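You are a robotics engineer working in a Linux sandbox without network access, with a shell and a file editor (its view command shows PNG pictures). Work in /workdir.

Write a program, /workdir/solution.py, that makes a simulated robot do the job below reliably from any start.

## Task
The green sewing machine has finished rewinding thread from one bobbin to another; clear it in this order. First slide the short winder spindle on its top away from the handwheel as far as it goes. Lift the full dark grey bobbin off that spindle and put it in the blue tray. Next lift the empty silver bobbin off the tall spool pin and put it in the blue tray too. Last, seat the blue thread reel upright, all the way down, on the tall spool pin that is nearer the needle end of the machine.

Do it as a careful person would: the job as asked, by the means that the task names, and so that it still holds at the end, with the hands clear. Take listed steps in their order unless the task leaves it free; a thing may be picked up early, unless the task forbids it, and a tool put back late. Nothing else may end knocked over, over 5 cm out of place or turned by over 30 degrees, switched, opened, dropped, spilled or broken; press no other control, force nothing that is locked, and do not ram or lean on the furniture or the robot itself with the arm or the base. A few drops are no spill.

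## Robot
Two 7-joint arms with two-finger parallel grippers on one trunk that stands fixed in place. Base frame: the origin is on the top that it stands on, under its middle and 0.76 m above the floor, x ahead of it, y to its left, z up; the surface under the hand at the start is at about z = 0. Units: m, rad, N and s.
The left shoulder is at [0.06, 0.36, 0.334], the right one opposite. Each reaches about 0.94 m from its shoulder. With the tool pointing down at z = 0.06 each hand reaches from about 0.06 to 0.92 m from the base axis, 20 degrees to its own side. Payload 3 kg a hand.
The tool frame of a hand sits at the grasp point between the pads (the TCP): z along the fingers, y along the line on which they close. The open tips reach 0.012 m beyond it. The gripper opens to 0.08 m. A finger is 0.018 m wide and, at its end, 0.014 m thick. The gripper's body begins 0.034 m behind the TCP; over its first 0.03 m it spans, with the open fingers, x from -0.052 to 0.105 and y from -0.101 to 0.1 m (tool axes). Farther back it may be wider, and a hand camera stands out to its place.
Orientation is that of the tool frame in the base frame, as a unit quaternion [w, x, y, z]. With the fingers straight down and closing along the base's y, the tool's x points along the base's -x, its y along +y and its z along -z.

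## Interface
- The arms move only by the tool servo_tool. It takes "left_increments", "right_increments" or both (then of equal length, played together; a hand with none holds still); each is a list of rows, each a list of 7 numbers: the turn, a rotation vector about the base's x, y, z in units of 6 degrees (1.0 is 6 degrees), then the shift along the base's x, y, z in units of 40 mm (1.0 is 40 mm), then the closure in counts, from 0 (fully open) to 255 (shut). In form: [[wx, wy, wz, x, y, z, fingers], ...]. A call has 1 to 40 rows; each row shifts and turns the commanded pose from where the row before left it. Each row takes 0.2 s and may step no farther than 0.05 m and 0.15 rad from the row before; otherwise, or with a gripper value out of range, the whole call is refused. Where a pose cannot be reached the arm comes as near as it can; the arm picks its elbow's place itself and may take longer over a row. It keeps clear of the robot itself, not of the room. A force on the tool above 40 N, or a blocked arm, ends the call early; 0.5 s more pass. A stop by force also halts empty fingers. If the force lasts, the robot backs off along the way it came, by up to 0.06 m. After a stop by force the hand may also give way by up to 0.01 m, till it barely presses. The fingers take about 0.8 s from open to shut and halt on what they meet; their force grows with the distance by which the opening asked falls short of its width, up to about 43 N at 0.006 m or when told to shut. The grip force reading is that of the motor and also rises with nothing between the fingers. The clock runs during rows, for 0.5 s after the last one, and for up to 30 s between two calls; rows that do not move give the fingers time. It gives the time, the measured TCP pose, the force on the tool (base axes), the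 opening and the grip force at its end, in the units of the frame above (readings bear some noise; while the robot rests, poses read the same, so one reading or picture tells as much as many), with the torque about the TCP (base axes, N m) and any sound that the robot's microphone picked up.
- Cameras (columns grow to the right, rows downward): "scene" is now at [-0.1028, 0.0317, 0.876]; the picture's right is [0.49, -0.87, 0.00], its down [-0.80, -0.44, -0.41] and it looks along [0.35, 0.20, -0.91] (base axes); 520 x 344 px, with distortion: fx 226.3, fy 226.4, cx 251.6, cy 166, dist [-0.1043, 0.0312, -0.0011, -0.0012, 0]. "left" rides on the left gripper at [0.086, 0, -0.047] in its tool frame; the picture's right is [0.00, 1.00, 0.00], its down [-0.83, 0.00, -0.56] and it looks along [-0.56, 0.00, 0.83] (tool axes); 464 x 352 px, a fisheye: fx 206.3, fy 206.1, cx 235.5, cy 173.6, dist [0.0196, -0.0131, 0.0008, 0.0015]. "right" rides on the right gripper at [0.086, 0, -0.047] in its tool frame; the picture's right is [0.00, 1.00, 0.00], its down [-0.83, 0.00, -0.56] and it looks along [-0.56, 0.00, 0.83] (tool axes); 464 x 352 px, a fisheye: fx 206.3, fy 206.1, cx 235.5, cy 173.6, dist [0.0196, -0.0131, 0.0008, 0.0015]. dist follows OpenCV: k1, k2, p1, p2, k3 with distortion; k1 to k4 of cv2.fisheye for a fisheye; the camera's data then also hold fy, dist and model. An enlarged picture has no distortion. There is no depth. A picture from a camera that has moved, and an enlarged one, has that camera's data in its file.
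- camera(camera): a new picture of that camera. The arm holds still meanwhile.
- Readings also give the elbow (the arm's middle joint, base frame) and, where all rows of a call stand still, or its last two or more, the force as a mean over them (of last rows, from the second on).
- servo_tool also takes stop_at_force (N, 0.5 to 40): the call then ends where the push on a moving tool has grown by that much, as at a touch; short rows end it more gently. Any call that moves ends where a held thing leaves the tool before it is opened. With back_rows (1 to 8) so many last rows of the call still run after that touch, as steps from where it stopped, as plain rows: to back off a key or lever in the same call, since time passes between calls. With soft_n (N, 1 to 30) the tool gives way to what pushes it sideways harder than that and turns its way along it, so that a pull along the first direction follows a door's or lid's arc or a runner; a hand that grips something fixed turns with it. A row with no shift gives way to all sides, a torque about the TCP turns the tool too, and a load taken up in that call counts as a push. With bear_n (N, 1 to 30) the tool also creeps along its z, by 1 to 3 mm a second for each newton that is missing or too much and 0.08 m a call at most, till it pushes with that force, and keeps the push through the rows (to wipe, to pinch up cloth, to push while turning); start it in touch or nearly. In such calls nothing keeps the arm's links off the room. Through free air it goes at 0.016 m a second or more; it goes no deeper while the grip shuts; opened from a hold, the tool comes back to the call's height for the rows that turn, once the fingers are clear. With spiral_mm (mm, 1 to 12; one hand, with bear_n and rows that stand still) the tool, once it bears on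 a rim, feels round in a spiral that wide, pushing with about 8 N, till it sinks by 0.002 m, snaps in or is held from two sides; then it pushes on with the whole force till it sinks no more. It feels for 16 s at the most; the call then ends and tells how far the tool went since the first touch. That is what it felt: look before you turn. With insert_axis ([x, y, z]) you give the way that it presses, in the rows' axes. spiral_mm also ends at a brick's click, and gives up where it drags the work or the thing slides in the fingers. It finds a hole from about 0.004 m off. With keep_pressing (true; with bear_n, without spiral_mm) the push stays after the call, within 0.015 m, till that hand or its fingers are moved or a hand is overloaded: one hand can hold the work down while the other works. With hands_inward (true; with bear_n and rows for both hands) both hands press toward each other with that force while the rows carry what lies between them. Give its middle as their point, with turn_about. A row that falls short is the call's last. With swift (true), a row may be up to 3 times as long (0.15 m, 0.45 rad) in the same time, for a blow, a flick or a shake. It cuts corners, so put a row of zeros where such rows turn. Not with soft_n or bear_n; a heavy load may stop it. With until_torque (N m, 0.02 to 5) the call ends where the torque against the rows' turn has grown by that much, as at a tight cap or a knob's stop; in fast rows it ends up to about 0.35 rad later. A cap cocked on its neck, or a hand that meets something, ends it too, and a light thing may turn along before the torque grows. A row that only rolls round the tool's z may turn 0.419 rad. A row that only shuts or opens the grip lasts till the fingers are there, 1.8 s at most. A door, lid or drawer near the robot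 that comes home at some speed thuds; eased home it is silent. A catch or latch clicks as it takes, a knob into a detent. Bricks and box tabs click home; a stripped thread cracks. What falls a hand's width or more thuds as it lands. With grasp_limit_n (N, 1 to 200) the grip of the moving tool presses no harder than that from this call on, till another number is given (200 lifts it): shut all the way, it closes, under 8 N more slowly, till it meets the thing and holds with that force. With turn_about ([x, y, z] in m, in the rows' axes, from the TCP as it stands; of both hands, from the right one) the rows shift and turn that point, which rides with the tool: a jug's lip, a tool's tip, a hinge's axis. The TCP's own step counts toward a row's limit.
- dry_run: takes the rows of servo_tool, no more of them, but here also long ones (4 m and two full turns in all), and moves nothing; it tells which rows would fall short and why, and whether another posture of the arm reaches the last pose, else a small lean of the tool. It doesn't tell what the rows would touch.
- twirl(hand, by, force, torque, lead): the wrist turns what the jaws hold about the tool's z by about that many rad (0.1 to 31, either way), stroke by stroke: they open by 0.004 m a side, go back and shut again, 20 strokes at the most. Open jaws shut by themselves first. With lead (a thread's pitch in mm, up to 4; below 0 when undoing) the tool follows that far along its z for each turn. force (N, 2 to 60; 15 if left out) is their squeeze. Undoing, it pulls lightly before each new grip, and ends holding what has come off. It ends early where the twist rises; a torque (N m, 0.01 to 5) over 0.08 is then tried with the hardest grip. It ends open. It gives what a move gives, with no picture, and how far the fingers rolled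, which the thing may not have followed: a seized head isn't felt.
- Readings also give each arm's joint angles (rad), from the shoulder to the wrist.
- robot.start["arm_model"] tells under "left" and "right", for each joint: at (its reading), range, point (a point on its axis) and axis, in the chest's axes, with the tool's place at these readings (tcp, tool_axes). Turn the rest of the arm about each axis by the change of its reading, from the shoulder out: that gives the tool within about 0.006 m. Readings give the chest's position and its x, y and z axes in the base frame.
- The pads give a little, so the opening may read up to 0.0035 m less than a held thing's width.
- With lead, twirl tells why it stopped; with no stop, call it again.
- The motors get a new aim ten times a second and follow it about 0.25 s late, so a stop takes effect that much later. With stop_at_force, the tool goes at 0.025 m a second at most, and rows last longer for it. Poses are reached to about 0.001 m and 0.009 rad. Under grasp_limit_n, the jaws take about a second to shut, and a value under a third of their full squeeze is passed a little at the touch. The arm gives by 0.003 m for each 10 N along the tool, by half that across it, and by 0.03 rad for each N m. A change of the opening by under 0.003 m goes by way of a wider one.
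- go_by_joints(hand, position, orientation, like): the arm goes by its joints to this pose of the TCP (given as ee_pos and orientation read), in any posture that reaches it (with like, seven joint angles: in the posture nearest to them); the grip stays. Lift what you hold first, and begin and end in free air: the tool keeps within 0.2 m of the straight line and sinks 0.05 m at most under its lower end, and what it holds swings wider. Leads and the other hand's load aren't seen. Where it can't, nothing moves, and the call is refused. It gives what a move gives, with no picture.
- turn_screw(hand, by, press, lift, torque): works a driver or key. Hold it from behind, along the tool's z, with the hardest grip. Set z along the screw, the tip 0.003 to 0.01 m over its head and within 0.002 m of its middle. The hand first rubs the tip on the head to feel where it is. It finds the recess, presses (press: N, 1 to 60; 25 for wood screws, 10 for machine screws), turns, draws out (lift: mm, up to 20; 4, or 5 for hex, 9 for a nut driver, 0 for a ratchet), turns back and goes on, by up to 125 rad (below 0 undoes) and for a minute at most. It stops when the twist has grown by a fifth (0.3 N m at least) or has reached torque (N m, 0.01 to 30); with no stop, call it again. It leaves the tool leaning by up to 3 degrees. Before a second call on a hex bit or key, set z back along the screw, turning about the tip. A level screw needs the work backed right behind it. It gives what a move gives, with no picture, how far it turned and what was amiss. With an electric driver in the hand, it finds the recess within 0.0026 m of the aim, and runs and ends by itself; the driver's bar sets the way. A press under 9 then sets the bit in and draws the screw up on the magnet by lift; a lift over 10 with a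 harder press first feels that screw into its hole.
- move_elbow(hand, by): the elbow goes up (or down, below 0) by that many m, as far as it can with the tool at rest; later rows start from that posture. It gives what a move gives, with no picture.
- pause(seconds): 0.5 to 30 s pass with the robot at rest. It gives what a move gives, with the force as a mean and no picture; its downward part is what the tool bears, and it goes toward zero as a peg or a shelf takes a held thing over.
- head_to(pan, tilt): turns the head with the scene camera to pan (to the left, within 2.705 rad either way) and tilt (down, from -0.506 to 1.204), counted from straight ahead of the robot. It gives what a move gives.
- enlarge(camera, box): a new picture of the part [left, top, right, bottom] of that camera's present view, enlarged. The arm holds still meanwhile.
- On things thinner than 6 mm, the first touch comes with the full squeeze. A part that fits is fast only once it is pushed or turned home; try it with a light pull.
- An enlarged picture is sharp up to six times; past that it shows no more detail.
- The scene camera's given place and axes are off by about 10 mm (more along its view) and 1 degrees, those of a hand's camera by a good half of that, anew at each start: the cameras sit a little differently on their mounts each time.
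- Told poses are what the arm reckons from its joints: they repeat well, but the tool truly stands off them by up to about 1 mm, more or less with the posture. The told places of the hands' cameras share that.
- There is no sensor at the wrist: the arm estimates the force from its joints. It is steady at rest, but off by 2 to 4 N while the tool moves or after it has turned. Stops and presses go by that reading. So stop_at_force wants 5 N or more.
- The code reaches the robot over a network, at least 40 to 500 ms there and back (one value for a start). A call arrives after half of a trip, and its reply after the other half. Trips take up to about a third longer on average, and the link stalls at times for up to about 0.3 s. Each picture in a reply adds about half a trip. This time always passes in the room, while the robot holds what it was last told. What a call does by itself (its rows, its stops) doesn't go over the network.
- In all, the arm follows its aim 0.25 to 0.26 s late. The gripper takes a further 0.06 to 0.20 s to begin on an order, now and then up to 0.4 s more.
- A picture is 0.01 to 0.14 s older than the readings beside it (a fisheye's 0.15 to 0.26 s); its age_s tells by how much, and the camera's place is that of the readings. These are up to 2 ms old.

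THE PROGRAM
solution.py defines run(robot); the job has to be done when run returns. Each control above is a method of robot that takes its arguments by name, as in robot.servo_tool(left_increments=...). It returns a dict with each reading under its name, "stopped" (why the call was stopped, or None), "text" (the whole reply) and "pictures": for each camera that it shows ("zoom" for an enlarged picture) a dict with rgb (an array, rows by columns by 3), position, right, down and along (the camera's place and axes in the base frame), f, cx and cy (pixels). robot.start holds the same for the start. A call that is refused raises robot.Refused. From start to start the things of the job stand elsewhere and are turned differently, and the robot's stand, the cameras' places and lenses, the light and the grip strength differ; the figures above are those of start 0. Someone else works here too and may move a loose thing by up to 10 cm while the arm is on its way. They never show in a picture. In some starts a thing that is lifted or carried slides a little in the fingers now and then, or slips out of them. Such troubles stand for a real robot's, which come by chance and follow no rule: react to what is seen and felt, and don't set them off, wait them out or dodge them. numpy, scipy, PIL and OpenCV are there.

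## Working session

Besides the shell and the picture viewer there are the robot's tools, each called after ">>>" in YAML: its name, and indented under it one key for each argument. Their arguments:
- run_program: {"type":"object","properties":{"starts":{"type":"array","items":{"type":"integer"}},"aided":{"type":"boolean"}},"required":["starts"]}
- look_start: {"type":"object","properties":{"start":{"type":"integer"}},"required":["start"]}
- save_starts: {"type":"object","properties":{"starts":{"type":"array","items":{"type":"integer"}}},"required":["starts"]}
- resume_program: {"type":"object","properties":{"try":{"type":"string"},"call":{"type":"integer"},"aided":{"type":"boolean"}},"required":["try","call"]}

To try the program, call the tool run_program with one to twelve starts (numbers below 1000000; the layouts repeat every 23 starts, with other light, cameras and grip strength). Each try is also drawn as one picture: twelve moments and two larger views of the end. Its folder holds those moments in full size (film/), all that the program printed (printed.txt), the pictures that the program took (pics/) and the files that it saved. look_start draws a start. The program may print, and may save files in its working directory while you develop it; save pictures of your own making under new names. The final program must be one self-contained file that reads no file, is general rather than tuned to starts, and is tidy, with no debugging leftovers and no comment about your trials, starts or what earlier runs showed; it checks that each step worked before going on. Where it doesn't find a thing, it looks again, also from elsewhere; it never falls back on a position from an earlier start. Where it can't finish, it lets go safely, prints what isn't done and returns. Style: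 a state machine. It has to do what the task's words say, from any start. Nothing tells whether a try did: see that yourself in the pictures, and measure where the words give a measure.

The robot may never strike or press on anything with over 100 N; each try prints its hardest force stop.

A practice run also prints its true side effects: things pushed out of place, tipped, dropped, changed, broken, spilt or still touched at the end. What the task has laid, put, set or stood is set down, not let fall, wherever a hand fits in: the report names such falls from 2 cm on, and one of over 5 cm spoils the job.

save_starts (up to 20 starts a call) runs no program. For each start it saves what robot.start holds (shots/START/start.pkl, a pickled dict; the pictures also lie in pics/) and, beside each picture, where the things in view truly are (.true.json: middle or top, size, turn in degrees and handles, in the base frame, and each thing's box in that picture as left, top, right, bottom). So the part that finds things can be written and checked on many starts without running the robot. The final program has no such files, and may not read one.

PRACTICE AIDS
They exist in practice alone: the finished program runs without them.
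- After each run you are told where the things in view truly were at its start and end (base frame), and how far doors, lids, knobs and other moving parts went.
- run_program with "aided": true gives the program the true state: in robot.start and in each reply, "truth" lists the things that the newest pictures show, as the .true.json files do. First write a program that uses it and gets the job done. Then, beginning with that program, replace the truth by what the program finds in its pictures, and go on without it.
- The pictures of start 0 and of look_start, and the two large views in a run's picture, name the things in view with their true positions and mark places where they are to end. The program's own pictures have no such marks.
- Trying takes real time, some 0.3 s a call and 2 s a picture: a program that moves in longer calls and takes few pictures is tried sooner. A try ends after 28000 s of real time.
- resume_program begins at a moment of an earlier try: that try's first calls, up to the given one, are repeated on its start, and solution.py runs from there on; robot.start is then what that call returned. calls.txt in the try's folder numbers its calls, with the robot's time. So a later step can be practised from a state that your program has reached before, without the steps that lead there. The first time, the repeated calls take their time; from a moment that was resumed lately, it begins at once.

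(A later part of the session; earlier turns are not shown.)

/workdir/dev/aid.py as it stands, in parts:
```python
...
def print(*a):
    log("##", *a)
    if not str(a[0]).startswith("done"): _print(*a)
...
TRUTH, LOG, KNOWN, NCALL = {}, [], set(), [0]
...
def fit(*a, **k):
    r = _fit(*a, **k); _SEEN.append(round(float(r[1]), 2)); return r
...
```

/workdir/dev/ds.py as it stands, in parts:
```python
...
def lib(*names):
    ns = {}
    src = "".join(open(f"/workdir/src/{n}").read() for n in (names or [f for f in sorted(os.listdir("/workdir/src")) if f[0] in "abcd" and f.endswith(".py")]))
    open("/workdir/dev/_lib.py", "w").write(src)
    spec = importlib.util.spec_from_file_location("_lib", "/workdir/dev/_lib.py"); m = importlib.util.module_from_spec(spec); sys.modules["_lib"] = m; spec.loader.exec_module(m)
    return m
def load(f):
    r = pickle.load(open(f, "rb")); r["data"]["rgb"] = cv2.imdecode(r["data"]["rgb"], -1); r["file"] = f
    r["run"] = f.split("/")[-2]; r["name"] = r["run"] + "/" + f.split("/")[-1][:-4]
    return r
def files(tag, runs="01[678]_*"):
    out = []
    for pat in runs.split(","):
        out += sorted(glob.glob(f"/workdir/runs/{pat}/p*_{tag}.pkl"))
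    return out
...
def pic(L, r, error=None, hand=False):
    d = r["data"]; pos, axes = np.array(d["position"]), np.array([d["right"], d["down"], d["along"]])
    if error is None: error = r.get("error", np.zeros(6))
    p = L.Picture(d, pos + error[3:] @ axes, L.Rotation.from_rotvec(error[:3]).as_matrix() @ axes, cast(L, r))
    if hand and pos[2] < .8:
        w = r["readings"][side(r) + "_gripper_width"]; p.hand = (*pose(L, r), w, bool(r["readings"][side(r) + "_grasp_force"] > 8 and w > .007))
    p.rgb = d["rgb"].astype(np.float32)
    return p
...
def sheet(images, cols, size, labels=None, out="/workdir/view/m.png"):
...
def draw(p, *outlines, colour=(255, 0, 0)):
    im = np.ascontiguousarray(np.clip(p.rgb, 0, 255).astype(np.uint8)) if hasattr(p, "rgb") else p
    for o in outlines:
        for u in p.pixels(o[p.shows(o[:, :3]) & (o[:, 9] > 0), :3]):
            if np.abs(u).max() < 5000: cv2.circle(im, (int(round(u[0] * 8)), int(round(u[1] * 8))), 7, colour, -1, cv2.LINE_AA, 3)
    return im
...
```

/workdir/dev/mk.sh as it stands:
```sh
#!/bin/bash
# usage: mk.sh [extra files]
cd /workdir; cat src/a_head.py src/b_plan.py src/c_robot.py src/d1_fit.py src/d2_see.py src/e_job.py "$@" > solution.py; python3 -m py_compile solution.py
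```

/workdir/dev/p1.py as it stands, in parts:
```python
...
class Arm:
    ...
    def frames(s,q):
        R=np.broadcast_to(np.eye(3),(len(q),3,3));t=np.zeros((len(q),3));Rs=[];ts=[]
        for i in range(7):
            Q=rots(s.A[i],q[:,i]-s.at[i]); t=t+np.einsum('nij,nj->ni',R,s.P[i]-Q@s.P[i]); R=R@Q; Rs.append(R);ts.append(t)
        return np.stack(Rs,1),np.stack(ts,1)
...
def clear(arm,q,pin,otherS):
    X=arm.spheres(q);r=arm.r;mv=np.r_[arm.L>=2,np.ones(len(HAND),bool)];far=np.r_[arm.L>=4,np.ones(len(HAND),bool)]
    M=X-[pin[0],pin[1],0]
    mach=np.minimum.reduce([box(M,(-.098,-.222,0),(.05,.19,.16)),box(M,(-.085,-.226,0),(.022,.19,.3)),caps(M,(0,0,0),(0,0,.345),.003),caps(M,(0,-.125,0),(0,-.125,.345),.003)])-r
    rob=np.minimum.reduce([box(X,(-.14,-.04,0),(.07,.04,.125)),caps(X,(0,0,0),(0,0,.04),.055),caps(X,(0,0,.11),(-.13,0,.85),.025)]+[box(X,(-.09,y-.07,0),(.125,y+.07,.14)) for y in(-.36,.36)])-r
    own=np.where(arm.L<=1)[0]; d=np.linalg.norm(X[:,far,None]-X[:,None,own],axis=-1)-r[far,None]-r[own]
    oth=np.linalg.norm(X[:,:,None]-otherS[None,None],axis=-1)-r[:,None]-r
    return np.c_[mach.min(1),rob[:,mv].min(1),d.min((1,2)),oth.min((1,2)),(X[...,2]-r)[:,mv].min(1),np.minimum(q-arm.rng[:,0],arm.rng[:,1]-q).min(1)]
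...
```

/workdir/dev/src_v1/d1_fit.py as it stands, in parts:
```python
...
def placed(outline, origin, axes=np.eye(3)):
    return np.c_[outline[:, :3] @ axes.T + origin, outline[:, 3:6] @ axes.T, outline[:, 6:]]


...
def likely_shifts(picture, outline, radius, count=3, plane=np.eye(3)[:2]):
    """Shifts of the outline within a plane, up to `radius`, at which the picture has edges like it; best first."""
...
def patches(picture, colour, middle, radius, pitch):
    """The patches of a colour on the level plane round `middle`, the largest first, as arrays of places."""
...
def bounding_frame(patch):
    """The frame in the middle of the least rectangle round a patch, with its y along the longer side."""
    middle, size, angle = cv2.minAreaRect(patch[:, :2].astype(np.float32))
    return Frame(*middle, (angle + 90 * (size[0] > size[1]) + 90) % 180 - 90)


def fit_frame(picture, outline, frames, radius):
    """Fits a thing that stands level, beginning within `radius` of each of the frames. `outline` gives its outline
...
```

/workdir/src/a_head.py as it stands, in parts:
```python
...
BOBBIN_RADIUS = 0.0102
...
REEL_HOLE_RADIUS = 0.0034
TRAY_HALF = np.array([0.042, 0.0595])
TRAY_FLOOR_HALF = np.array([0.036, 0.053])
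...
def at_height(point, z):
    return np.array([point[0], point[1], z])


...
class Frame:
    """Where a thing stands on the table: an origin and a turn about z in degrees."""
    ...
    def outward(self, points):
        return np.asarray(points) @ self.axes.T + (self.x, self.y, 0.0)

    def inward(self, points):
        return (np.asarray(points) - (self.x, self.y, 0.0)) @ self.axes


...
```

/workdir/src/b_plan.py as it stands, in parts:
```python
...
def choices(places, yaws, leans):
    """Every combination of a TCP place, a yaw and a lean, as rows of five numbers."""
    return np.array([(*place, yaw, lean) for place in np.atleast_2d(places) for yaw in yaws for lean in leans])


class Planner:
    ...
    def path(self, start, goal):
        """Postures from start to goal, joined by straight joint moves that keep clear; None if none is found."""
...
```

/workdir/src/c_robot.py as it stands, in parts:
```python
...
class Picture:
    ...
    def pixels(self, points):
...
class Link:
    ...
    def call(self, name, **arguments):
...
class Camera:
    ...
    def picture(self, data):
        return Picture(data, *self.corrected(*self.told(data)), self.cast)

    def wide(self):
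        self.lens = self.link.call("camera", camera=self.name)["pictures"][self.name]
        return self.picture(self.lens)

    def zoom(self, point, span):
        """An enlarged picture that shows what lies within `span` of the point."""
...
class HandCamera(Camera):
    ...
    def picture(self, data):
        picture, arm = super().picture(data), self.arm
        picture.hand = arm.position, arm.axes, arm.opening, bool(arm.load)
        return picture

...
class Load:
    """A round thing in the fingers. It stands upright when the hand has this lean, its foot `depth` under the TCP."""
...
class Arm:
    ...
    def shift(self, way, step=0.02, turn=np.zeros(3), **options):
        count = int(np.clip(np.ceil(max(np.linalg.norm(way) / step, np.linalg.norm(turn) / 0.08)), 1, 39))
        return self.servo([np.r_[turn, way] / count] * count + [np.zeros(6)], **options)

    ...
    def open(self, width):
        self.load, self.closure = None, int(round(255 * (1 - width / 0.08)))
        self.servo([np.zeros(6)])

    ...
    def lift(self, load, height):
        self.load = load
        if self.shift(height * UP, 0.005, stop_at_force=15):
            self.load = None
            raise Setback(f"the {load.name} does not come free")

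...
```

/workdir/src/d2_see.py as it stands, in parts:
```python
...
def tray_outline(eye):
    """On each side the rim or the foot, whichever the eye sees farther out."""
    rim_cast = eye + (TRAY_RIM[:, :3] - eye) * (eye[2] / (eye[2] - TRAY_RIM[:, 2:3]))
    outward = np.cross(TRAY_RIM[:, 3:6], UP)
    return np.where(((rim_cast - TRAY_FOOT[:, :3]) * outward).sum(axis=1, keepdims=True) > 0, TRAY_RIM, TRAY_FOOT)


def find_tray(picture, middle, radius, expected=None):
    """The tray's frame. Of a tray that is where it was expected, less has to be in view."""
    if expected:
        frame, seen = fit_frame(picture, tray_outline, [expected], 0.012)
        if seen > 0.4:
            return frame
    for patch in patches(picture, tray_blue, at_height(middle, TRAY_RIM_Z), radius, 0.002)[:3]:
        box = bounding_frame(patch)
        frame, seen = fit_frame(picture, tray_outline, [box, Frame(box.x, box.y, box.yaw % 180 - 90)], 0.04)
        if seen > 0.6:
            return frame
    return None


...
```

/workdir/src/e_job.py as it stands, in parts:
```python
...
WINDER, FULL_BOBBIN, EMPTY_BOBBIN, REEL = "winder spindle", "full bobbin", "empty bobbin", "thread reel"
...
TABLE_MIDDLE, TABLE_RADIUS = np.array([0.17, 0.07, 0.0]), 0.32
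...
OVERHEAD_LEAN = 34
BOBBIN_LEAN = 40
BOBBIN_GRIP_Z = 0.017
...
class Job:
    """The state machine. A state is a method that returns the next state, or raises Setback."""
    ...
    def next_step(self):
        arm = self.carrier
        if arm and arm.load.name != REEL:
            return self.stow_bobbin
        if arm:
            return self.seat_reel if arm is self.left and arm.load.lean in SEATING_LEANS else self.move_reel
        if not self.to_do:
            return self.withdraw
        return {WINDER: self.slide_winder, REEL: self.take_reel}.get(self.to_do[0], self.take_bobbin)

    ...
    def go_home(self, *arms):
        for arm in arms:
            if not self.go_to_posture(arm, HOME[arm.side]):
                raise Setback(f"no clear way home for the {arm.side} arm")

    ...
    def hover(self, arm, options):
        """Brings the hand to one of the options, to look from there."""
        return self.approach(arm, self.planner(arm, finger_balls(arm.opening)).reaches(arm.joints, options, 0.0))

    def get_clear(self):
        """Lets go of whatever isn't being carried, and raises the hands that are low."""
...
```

View /workdir/view/m.png

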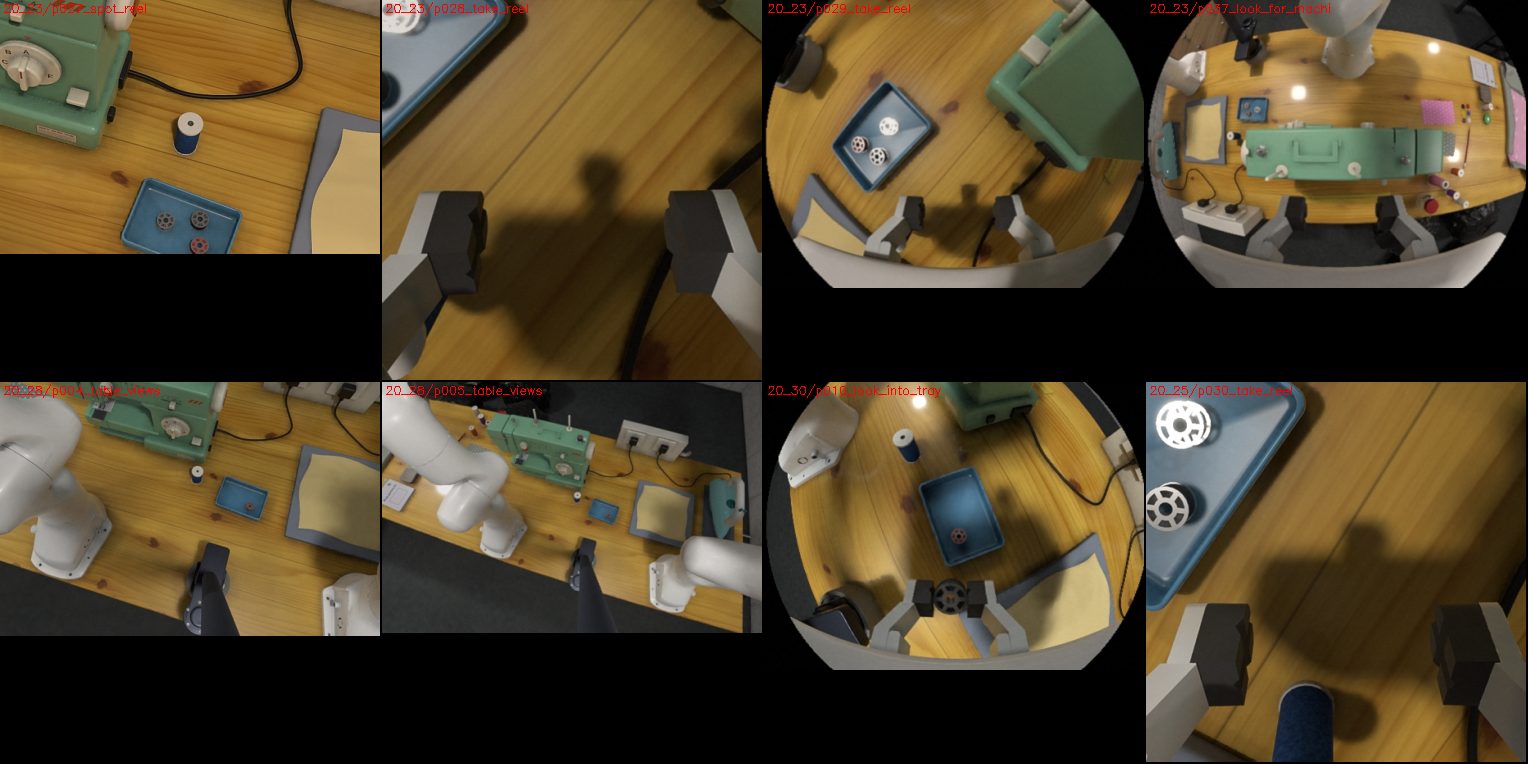

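```bash
cd /workdir; cat > dev/t_tray.py <<'EOF'
import sys; sys.path.insert(0,'dev')
from ds import *
L = lib()
ims = []
for f, mid, rad in (("runs/020_start28/p004_table_views.pkl", (0.17,0.07), .45), ("runs/020_start30/p010_look_into_tray.pkl", (0.22,0.07), .25)):
    r = load("/workdir/"+f); p = pic(L, r); p.hand = r["hand"]
    for patch in L.patches(p, L.tray_blue, L.at_height(mid, L.TRAY_RIM_Z), rad, 0.002)[:1]:
        box = L.bounding_frame(patch); print(len(patch), box)
        fr, seen = L.fit_frame(p, L.tray_outline, [box, L.Frame(box.x, box.y, box.yaw % 180 - 90)], 0.04)
        print(fr, seen)
        o = L.placed(L.tray_outline(fr.inward(p.position)), L.at_height((fr.x, fr.y), 0), fr.axes)
        im = L.draw(p, o) if hasattr(L, "draw") else draw(p, o)
        for u in p.pixels(patch[::7]): cv2.circle(im, tuple(int(v) for v in u), 0, (0,255,0))
        c = p.pixels(L.at_height((fr.x, fr.y), 0)).astype(int); h = 90
        ims.append(im[max(0,c[1]-h):c[1]+h, max(0,c[0]-h):c[0]+h])
sheet(ims, 2, 500)
EOF
OPENBLAS_NUM_THREADS=1 python3 dev/t_tray.py
```

```text
2467 Frame(x=0.22979414463043213, y=-0.053676486015319824, yaw=-4.398704528808594)
Frame(x=np.float64(0.2302835223758038), y=np.float64(-0.056362703278036996), yaw=np.float64(-4.644146269533624)) 0.5909090909090909
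2326 Frame(x=0.22997243702411652, y=0.0696689635515213, yaw=-4.763648986816406)
Frame(x=np.float64(0.2287500505187087), y=np.float64(0.06858644583538476), yaw=np.float64(-4.694210619519496)) 0.5697674418604651
```

View /workdir/view/m.png

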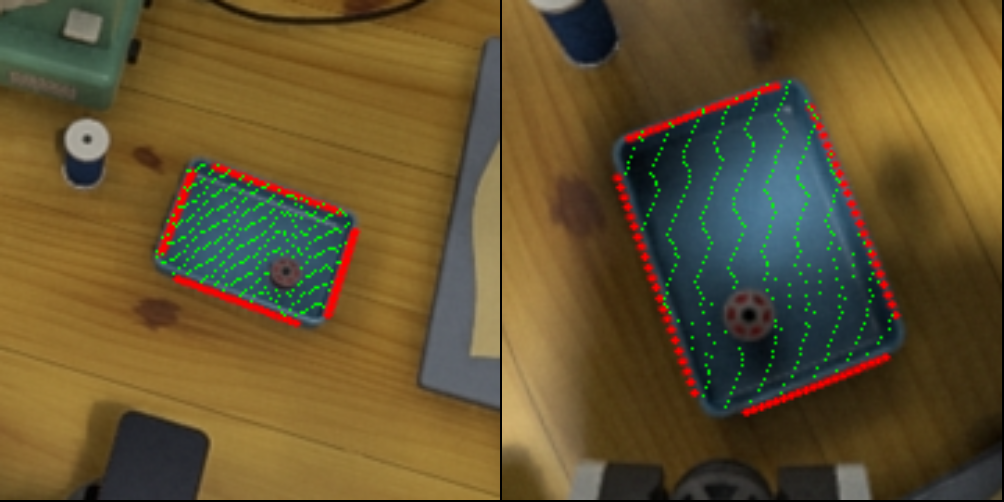

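```bash
cd /workdir; cat > dev/t_tray2.py <<'EOF'
import sys; sys.path.insert(0,'dev')
from ds import *
L = lib()
def fit_frame(picture, outline, frames, radius):
    def shape(n):
        frame = L.Frame(*n[:3])
        o = outline(frame.inward(picture.position)).copy(); o[:, :2] *= 1 + n[3:5] 
        return L.placed(o, L.at_height(n, 0.0), frame.axes)
    starts = [np.array([f.x, f.y, f.yaw, 0, 0]) for f in frames]
    guesses = [s + np.r_[sh, 0, 0] for s in starts for sh in L.likely_shifts(picture, shape(s), radius, 2)]
    return L.fit(picture, shape, guesses, (0.01, 0.01, 5.0, .05, .05), (12, 6, 4, 2.5, 2))
for tag in ("table_views", "look_into_tray", "stow_bobbin"):
    rows = []
    for f in files(tag, "019_*,020_*"):
        r = load(f); p = pic(L, r); p.hand = r["hand"]
        if tag == "look_into_tray" and r["data"].get("model") != "fisheye": continue
        ps = L.patches(p, L.tray_blue, L.at_height((0.2,0.02), L.TRAY_RIM_Z), 0.2, 0.002)
        if not ps: continue
        box = L.bounding_frame(ps[0])
        n, seen = fit_frame(p, L.tray_outline, [L.Frame(box.x, box.y, -5)], 0.02)
        rows.append((*n, seen))
    rows = np.array(rows); print(tag, len(rows), "scale x, y, seen: median", np.median(rows[:, 3:], 0), "min", rows[:, 3:].min(0), "max", rows[:, 3:].max(0))
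EOF
OPENBLAS_NUM_THREADS=1 python3 dev/t_tray2.py
```

```text
table_views 29 scale x, y, seen: median [0.0328 0.0259 1.    ] min [-0.0038 -0.0093  1.    ] max [0.0482 0.0442 1.    ]
look_into_tray 40 scale x, y, seen: median [0.0193 0.0108 1.    ] min [ 0.0122 -0.0136  0.9205] max [0.0269 0.0258 1.    ]
stow_bobbin 19 scale x, y, seen: median [0.0109 0.0087 1.    ] min [-0.0076 -0.0006  0.9821] max [0.0221 0.0162 1.    ]
```

```bash
cd /workdir; python3 - <<'EOF'
import re
p='src/d1_fit.py'; s=open(p).read()
old=s[s.index("def fit_frame"):]
new='''def fit_frame(picture, outline, frames, radius, size_play=1e-5):
    """Fits a thing that stands level, beginning within `radius` of each of the frames. `outline` gives its outline
    for an eye's place, both in the thing's own frame."""
    def shape(numbers):
        frame = Frame(*numbers[:3])
        return placed(outline(frame.inward(picture.position)), at_height(numbers, 0.0), numbers[3] * frame.axes)

    starts = [np.array([frame.x, frame.y, frame.yaw, 1.0]) for frame in frames]
    guesses = [start + (*shift, 0.0) for start in starts for shift in likely_shifts(picture, shape(start), radius, 2)]
    numbers, seen = fit(picture, shape, guesses, (0.01, 0.01, 5.0, size_play), (12, 6, 4, 2.5, 2))
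    return Frame(*numbers[:3]), seen
'''
open(p,'w').write(s.replace(old,new))
p='src/d2_see.py'; s=open(p).read()
s=s.replace("[expected], 0.012)","[expected], 0.012, 0.01)").replace("box.yaw % 180 - 90)], 0.04)","box.yaw % 180 - 90)], 0.04, 0.015)")
open(p,'w').write(s)
p='src/a_head.py'; s=open(p).read()
s=s.replace("TRAY_HALF = np.array([0.042, 0.0595])","TRAY_HALF = np.array([0.0426, 0.06])")
open(p,'w').write(s)
EOF
cat > dev/t_tray3.py <<'EOF'
import sys; sys.path.insert(0,'dev')
from ds import *
L = lib()
S = []
_f = L.fit
def fit(*a, **k):
    r = _f(*a, **k); S.append(r); return r
L.fit = fit
for tag in ("table_views", "look_into_tray", "stow_bobbin"):
    rows = []
    for f in files(tag, "019_*,020_*"):
        r = load(f); p = pic(L, r); p.hand = r["hand"]
        if tag == "look_into_tray" and r["data"].get("model") != "fisheye": continue
        S.clear(); t = L.find_tray(p, (0.17, 0.07), 0.45)
        if not t: print("none", r["name"], [s[1] for s in S]); continue
        x = 0.18 if abs(t.x - .18) < .025 else .23; y = min((-.03, .02, .07, .12), key=lambda y: abs(y - t.y))
        rows.append((t.x - x, t.y - y, t.yaw + 5, S[-1][0][3], S[-1][1]))
    rows = np.array(rows); print(tag, len(rows), "median", np.median(rows, 0), "min", rows.min(0), "max", rows.max(0))
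EOF
OPENBLAS_NUM_THREADS=1 python3 dev/t_tray3.py; dev/mk.sh dev/aid.py
```

```text
table_views 29 median [-0.0003  0.0016 -0.119   1.0167  1.    ] min [-0.0153 -0.0239 -1.3497  0.984   1.    ] max [0.0175 0.0117 0.6887 1.0314 1.    ]
look_into_tray 40 median [-0.0006  0.0005  0.1011  1.0042  1.    ] min [-0.0023 -0.0014 -0.5597  0.9967  0.9205] max [0.0044 0.0018 1.309  1.0135 1.    ]
stow_bobbin 19 median [-0.0004 -0.0002  0.2237  1.0006  1.    ] min [-0.0015 -0.0009 -0.1383  0.9965  0.9818] max [0.0002 0.0009 0.6565 1.0067 1.    ]
```

>>> run_program:
  starts: [3,6]

```text
start 3: the program ran to its end; ended at 346 s after 191 calls; force stops 0; side effects: none; picture: runs/021_start3/film.png
truly, at the start (base frame, m): bobbin middle [0.312, 0.229, 0.287], turned 0.0 degrees; blue bobbin tray top [0.18, 0.07, 0.003], turned 85.0 degrees; empty bobbin middle [0.34, 0.402, 0.285], turned 0.0 degrees; thread reel middle [0.017, 0.162, 0.028], turned -81.0 degrees; green sewing machine left spool pin top [0.34, 0.402, 0.279], turned -90.0 degrees; green sewing machine carry grip middle [0.318, 0.338, 0.28], turned to -0.0 degrees (shut 0.0, open 90.0); green sewing machine handwheel middle [0.32, 0.187, 0.218], turned to -0.0 degrees (shut 0.0, open 360.0); green sewing machine tension dial middle [0.265, 0.433, 0.228], turned to 60.0 degrees (shut 0.0, open 180.0); green sewing machine stitch length slider middle [0.264, 0.279, 0.223], slid to 0.022 (shut 0.0, open 0.033); green sewing machine run button middle [0.268, 0.433, 0.203], slid to -0.0 (shut 0.0, open 0.003)
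truly, at the end (base frame, m): bobbin middle [0.194, 0.051, 0.01], turned 44.0 degrees; blue bobbin tray top [0.18, 0.07, 0.003], turned 85.0 degrees; empty bobbin middle [0.184, 0.088, 0.01], turned -25.0 degrees; thread reel middle [0.34, 0.402, 0.307], turned -48.0 degrees; green sewing machine left spool pin top [0.34, 0.402, 0.279], turned -90.0 degrees; green sewing machine presser foot lever middle [0.383, 0.492, 0.151], turned to 69.9 degrees (shut 0.0, open 70.0); green sewing machine carry grip middle [0.318, 0.338, 0.28], turned to -0.0 degrees (shut 0.0, open 90.0); lid middle [0.515, 0.69, 0.069], turned -90.0 degrees; green sewing machine tension dial middle [0.265, 0.433, 0.228], turned to 60.0 degrees (shut 0.0, open 180.0); button jar middle [0.515, 0.69, 0.037], turned -90.0 degrees
truly, parts that move: green sewing machine carry grip turns from 0 (shut) to 90 (open) degrees: -0 at the start, -0 to -0 on the way, -0 at the end; green sewing machine handwheel turns from 0 (shut) to 360 (open) degrees: -0 at the start, -0 to -0 on the way, -0 at the end; green sewing machine tension dial turns from 0 (shut) to 180 (open) degrees: 60 at the start, 60 to 60 on the way, 60 at the end; green sewing machine stitch length slider slides from 0 (shut) to 33 (open) mm: 22 at the start, 22 to 22 on the way, 22 at the end; green sewing machine run button slides from 0 (shut) to 3 (open) mm: -0 at the start, -0 to -0 on the way, -0 at the end; green sewing machine presser foot slides from 0 (shut) to 7 (open) mm: 7 at the start, 7 to 7 on the way, 7 at the end; green sewing machine stitch dial turns from 0 (shut) to 250 (open) degrees: 0 at the start, 0 to 0 on the way, 0 at the end; green sewing machine reverse lever slides from 0 (shut) to 12 (open) mm: -0 at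 the start, -0 to -0 on the way, -0 at the end

start 6: the program ran to its end; ended at 193 s after 126 calls; force stops 0; side effects: none; picture: runs/021_start6/film.png
truly, at the start (base frame, m): bobbin middle [0.362, 0.129, 0.287], turned 0.0 degrees; blue bobbin tray top [0.23, -0.03, 0.003], turned 85.0 degrees; empty bobbin middle [0.39, 0.302, 0.285], turned 0.0 degrees; thread reel middle [0.191, 0.078, 0.028], turned 143.0 degrees; green sewing machine left spool pin top [0.39, 0.302, 0.279], turned -90.0 degrees; green sewing machine carry grip middle [0.368, 0.238, 0.28], turned to -0.0 degrees (shut 0.0, open 90.0); green sewing machine tension dial middle [0.315, 0.333, 0.228], turned to 60.0 degrees (shut 0.0, open 180.0); green sewing machine handwheel middle [0.37, 0.087, 0.218], turned to -0.0 degrees (shut 0.0, open 360.0); green sewing machine stitch length slider middle [0.314, 0.179, 0.223], slid to 0.022 (shut 0.0, open 0.033)
truly, at the end (base frame, m): bobbin middle [0.244, -0.053, 0.01], turned 111.0 degrees; blue bobbin tray top [0.23, -0.03, 0.003], turned 85.0 degrees; empty bobbin middle [0.238, -0.017, 0.01], turned -20.0 degrees; thread reel middle [0.389, 0.302, 0.307], turned -114.0 degrees; green sewing machine left spool pin top [0.39, 0.302, 0.279], turned -90.0 degrees; lid middle [0.565, 0.59, 0.069], turned -90.0 degrees; green sewing machine presser foot lever middle [0.433, 0.392, 0.151], turned to 69.8 degrees (shut 0.0, open 70.0); thread cone middle [0.485, 0.62, 0.048], turned 0.0 degrees; button jar middle [0.565, 0.59, 0.037], turned -90.0 degrees; green sewing machine tension dial middle [0.316, 0.333, 0.228], turned to 60.0 degrees (shut 0.0, open 180.0); green sewing machine needle bar middle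 [0.347, 0.39, 0.131], slid to 0.0006 (shut 0.0, open 0.028); green sewing machine carry grip middle [0.368, 0.238, 0.28], turned to -0.0 degrees (shut 0.0, open 90.0); thread reel middle [0.545, 0.71, 0.028], turned 0.0 degrees
truly, parts that move: green sewing machine carry grip turns from 0 (shut) to 90 (open) degrees: -0 at the start, -0 to -0 on the way, -0 at the end; green sewing machine tension dial turns from 0 (shut) to 180 (open) degrees: 60 at the start, 60 to 60 on the way, 60 at the end; green sewing machine handwheel turns from 0 (shut) to 360 (open) degrees: -0 at the start, -0 to -0 on the way, -0 at the end; green sewing machine stitch length slider slides from 0 (shut) to 33 (open) mm: 22 at the start, 22 to 22 on the way, 22 at the end; green sewing machine presser foot slides from 0 (shut) to 7 (open) mm: 7 at the start, 7 to 7 on the way, 7 at the end; green sewing machine stitch dial turns from 0 (shut) to 250 (open) degrees: 0 at the start, 0 to 0 on the way, 0 at the end; green sewing machine bobbin cover slides from 0 (shut) to 27 (open) mm: 0 at the start, 0 to 0 on the way, 0 at the end; green sewing machine reverse lever slides from 0 (shut) to 12 (open) mm: -0 at the start, -0 to -0 on the way, -0 at the end
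```

```bash
cd /workdir; python3 dev/lg.py '021_*'; ls runs | head -70 | tr '\n' ' '; grep -l -i "no longer between\|left the tool\|leaves" runs/*/log.txt runs/*/printed.txt 2>/dev/null
```

```text
== 021_start3 survey@0/0 slide@20/15 stow@48/31 take@81/54 stow@105/68 take@130/88 move@177/109 take@198/117 move@247/143 take@270/151 seat@307/169 press@338/185 withdraw@341/189
   low: mount_error=0.81 deck=0.86 tray=0.95 reel=0.82 bobbin=0.5 felt=0.88 held_reel=0.99 reel_height_on_pin=0.94
    [161.6] approach right [0.0109 0.1636 0.044 ] yaw 47 lean 15.0 room 0.025 [ 0.44  0.97  1.23  2.11 -
    [188.8] approach right [0.28  0.04  0.044] yaw 30 lean 15.0 room 0.030 [-0.26  0.82  1.25  2.32 -0.8
    p29 find_reel None [0.12]
== 021_start6 survey@0/0 slide@19/15 stow@45/31 take@72/51 stow@94/65 take@117/85 seat@152/104 press@184/119 withdraw@188/124
   low: mount_error=0.79 deck=0.78 tray=0.98 reel=0.71 bobbin=0.53 felt=0.88 held_reel=0.97 reel_height_on_pin=0.81
    servo_tool t 180.1 at [0.3948, 0.3021, 0.3232] F [-3.1, -1.3, 10.6] w 0.0266 stopped None {'the left tool went since the first touch': [-0.0026, 0.0002, -0.0637]}
003_start0 004_start0 005_start0 006_start0 007_start0 008_start1 009_start0 010_start0 011_start1 011_start2 012_start2 013_start2 014_start0 014_start2 014_start5 015_start9 016_start0 016_start2 016_start5 016_start7 017_start0 017_start2 017_start21 017_start5 018_start10 018_start11 018_start12 018_start19 018_start3 018_start4 018_start6 018_start8 019_start1 020_start23 020_start25 020_start26 020_start27 020_start28 020_start29 020_start30 020_start31 021_start3 021_start6 runs/018_start3/log.txt
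runs/018_start6/log.txt
```

```bash
cd /workdir; for r in 018_start3 018_start6; do grep -B6 -A6 -i "no longer between\|left the tool\|leaves" runs/$r/log.txt | cut -c1-330 | head -24; echo; done; sed -n '/call 117/,/call 151/p' runs/021_start3/log.txt | cut -c1-150
```

```text
    reel {'name': 'thread reel', 'centre': [0.017, 0.162, 0.028], 'size': [0.029, 0.029, 0.056], 'yaw': -81.0, 'tilt': 0, 'foot_top_z': [0.0, 0.056]}
[117.9] up 0.00 margin 0.012 path 2 F[1.3, -6.9, 1.1] w0.0282/0.08
[134.9] reach left yaw -23 lean 15.0 room 0.015 [ 1.24  0.11  0.13  2.78 -2.66 -0.45 -2.62] F[1.6, -6.3, 0.5] w0.0282/0.08
    reel {'name': 'thread reel', 'centre': [0.017, 0.162, 0.028], 'size': [0.029, 0.029, 0.056], 'yaw': -81.0, 'tilt': 0, 'foot_top_z': [0.0, 0.056]}
    reel {'name': 'thread reel', 'centre': [0.017, 0.162, 0.028], 'size': [0.029, 0.029, 0.056], 'yaw': -81.0, 'tilt': 0, 'foot_top_z': [0.0, 0.056]}
[144.9] gripped F[0.8, 0.7, -0.6] w0.0277/0.08
    servo_tool t 147.2 stopped stopped in row 8 (left hand): the held thing left the tool; the commanded pose is now the measured one {}
take_reel: the reel is no longer between the fingers

    reel {'name': 'thread reel', 'centre': [0.191, 0.078, 0.028], 'size': [0.029, 0.029, 0.056], 'yaw': 143.0, 'tilt': 0, 'foot_top_z': [0.0, 0.056]}
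[105.3] up 0.00 margin 0.030 path 2 F[-4.2, -0.3, 1.0] w0.0282/0.08
[116.9] reach left yaw -110 lean 25.0 room 0.025 [-0.42  0.41  1.57  2.72 -0.84  1.02 -0.02] F[0.0, -0.5, 1.6] w0.0282/0.08
    reel {'name': 'thread reel', 'centre': [0.191, 0.078, 0.028], 'size': [0.029, 0.029, 0.056], 'yaw': 143.0, 'tilt': 0, 'foot_top_z': [0.0, 0.056]}
    reel {'name': 'thread reel', 'centre': [0.191, 0.078, 0.028], 'size': [0.029, 0.029, 0.056], 'yaw': 143.0, 'tilt': 0, 'foot_top_z': [0.0, 0.056]}
[125.8] gripped F[0.3, -0.1, 0.3] w0.0272/0.08
    servo_tool t 128.4 stopped stopped in row 8 (left hand): the held thing left the tool; the commanded pose is now the measured one {}
take_reel: the reel is no longer between the fingers

[198.0] call 117 take_reel w0.0259/0.0482
    p28 find_reel -> [0.2817 0.0402 0.028 ] [0. 0. 1.] [0.98] 0.6s
  [219.2] approach left [0.2817 0.0402 0.044 ] yaw -48 lean 35.0 room 0.039 [-0.19  0.63  1.12  2.3  -0.47  1.26  0.5 ]
    p29 find_reel -> None [0.12] 0.5s
    p31 find_reel -> [0.2837 0.1272 0.028 ] [0. 0. 1.] [0.99] 0.5s
  [234.6] approach left [0.2837 0.1272 0.044 ] yaw -103 lean 60.0 room 0.025 [ 0.12  0.58  0.98  2.39 -0.88  1.66  0.02]
    p32 find_reel -> [0.2834 0.1274 0.028 ] [0. 0. 1.] [0.92] 0.4s
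    p33 find_reel -> [0.2835 0.1272 0.028 ] [0. 0. 1.] [0.88] 0.4s
[247.0] call 143 move_reel w0.028/0.0482
  [260.9] approach left [0.32  0.08  0.044] yaw -110 lean 60.0 room 0.030 [ 0.23  0.66  0.92  2.24 -1.    1.72 -0.07]
    servo_tool t 266.6 at [0.3198, 0.0804, 0.0444] F [-0.2, 0.0, 1.0] w 0.0265 stopped touch {}
[270.3] call 151 take_reel w0.0485/0.0482
```

```bash
cd /workdir; cat > dev/drop1.py <<'EOF'


# ---- fault injection: drop a bobbin and look at it
_rng = np.random.default_rng()
def _slip(arm):
    arm.link.call("servo_tool", **{f"{arm.side}_increments": [[0, 0, 0, 0, 0, 0, 165]] * 4})
    arm.link.call("servo_tool", **{f"{arm.side}_increments": [[0, 0, 0, 0, 0, 0, 255]] * 4})
def _look(self):
    self.left.load = None
    self.get_clear()
    self.left.open(0.04)
    self.hover(self.left, choices(self.machine.outward((0.02, -0.08, 0.46)), [0], [OVERHEAD_LEAN]))
    self.left.camera.wide()
    self.go_home(self.left)
    self.scene.zoom(TABLE_MIDDLE + (0.1, 0.1, 0.05), TABLE_RADIUS)
    for n in ("bobbin", "empty bobbin"): print("TRUE", n, TRUTH[n]["centre"], TRUTH[n].get("tilt"))
def _lift_bobbin(self):
    which = _rng.integers(4)
    name = self.to_do[0]
    if name == FULL_BOBBIN and which < 2:
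        self.left.lift(Load(name, BOBBIN_RADIUS, BOBBIN_LEAN, BOBBIN_GRIP_Z), _rng.uniform(0.03, 0.07)); _slip(self.left); print("dropped over winder")
    elif name == FULL_BOBBIN:
        self.left.lift(Load(name, BOBBIN_RADIUS, BOBBIN_LEAN, BOBBIN_GRIP_Z), 0.08)
        self.left.shift(np.array([_rng.uniform(-0.12, -0.01), _rng.uniform(-0.08, 0.0), 0])); _slip(self.left); print("dropped aside")
    else:
        self.left.lift(Load(name, BOBBIN_RADIUS, BOBBIN_LEAN, BOBBIN_GRIP_Z), 0.08); _slip(self.left); print("dropped over pin")
        _look(self); self.to_do.clear()
        return None
    self.left.load = None; self.get_clear(); self.to_do.pop(0)
    return self.take_bobbin
Job.lift_bobbin = _lift_bobbin
EOF
dev/mk.sh dev/aid.py dev/drop1.py
```

```text
(no output)
```

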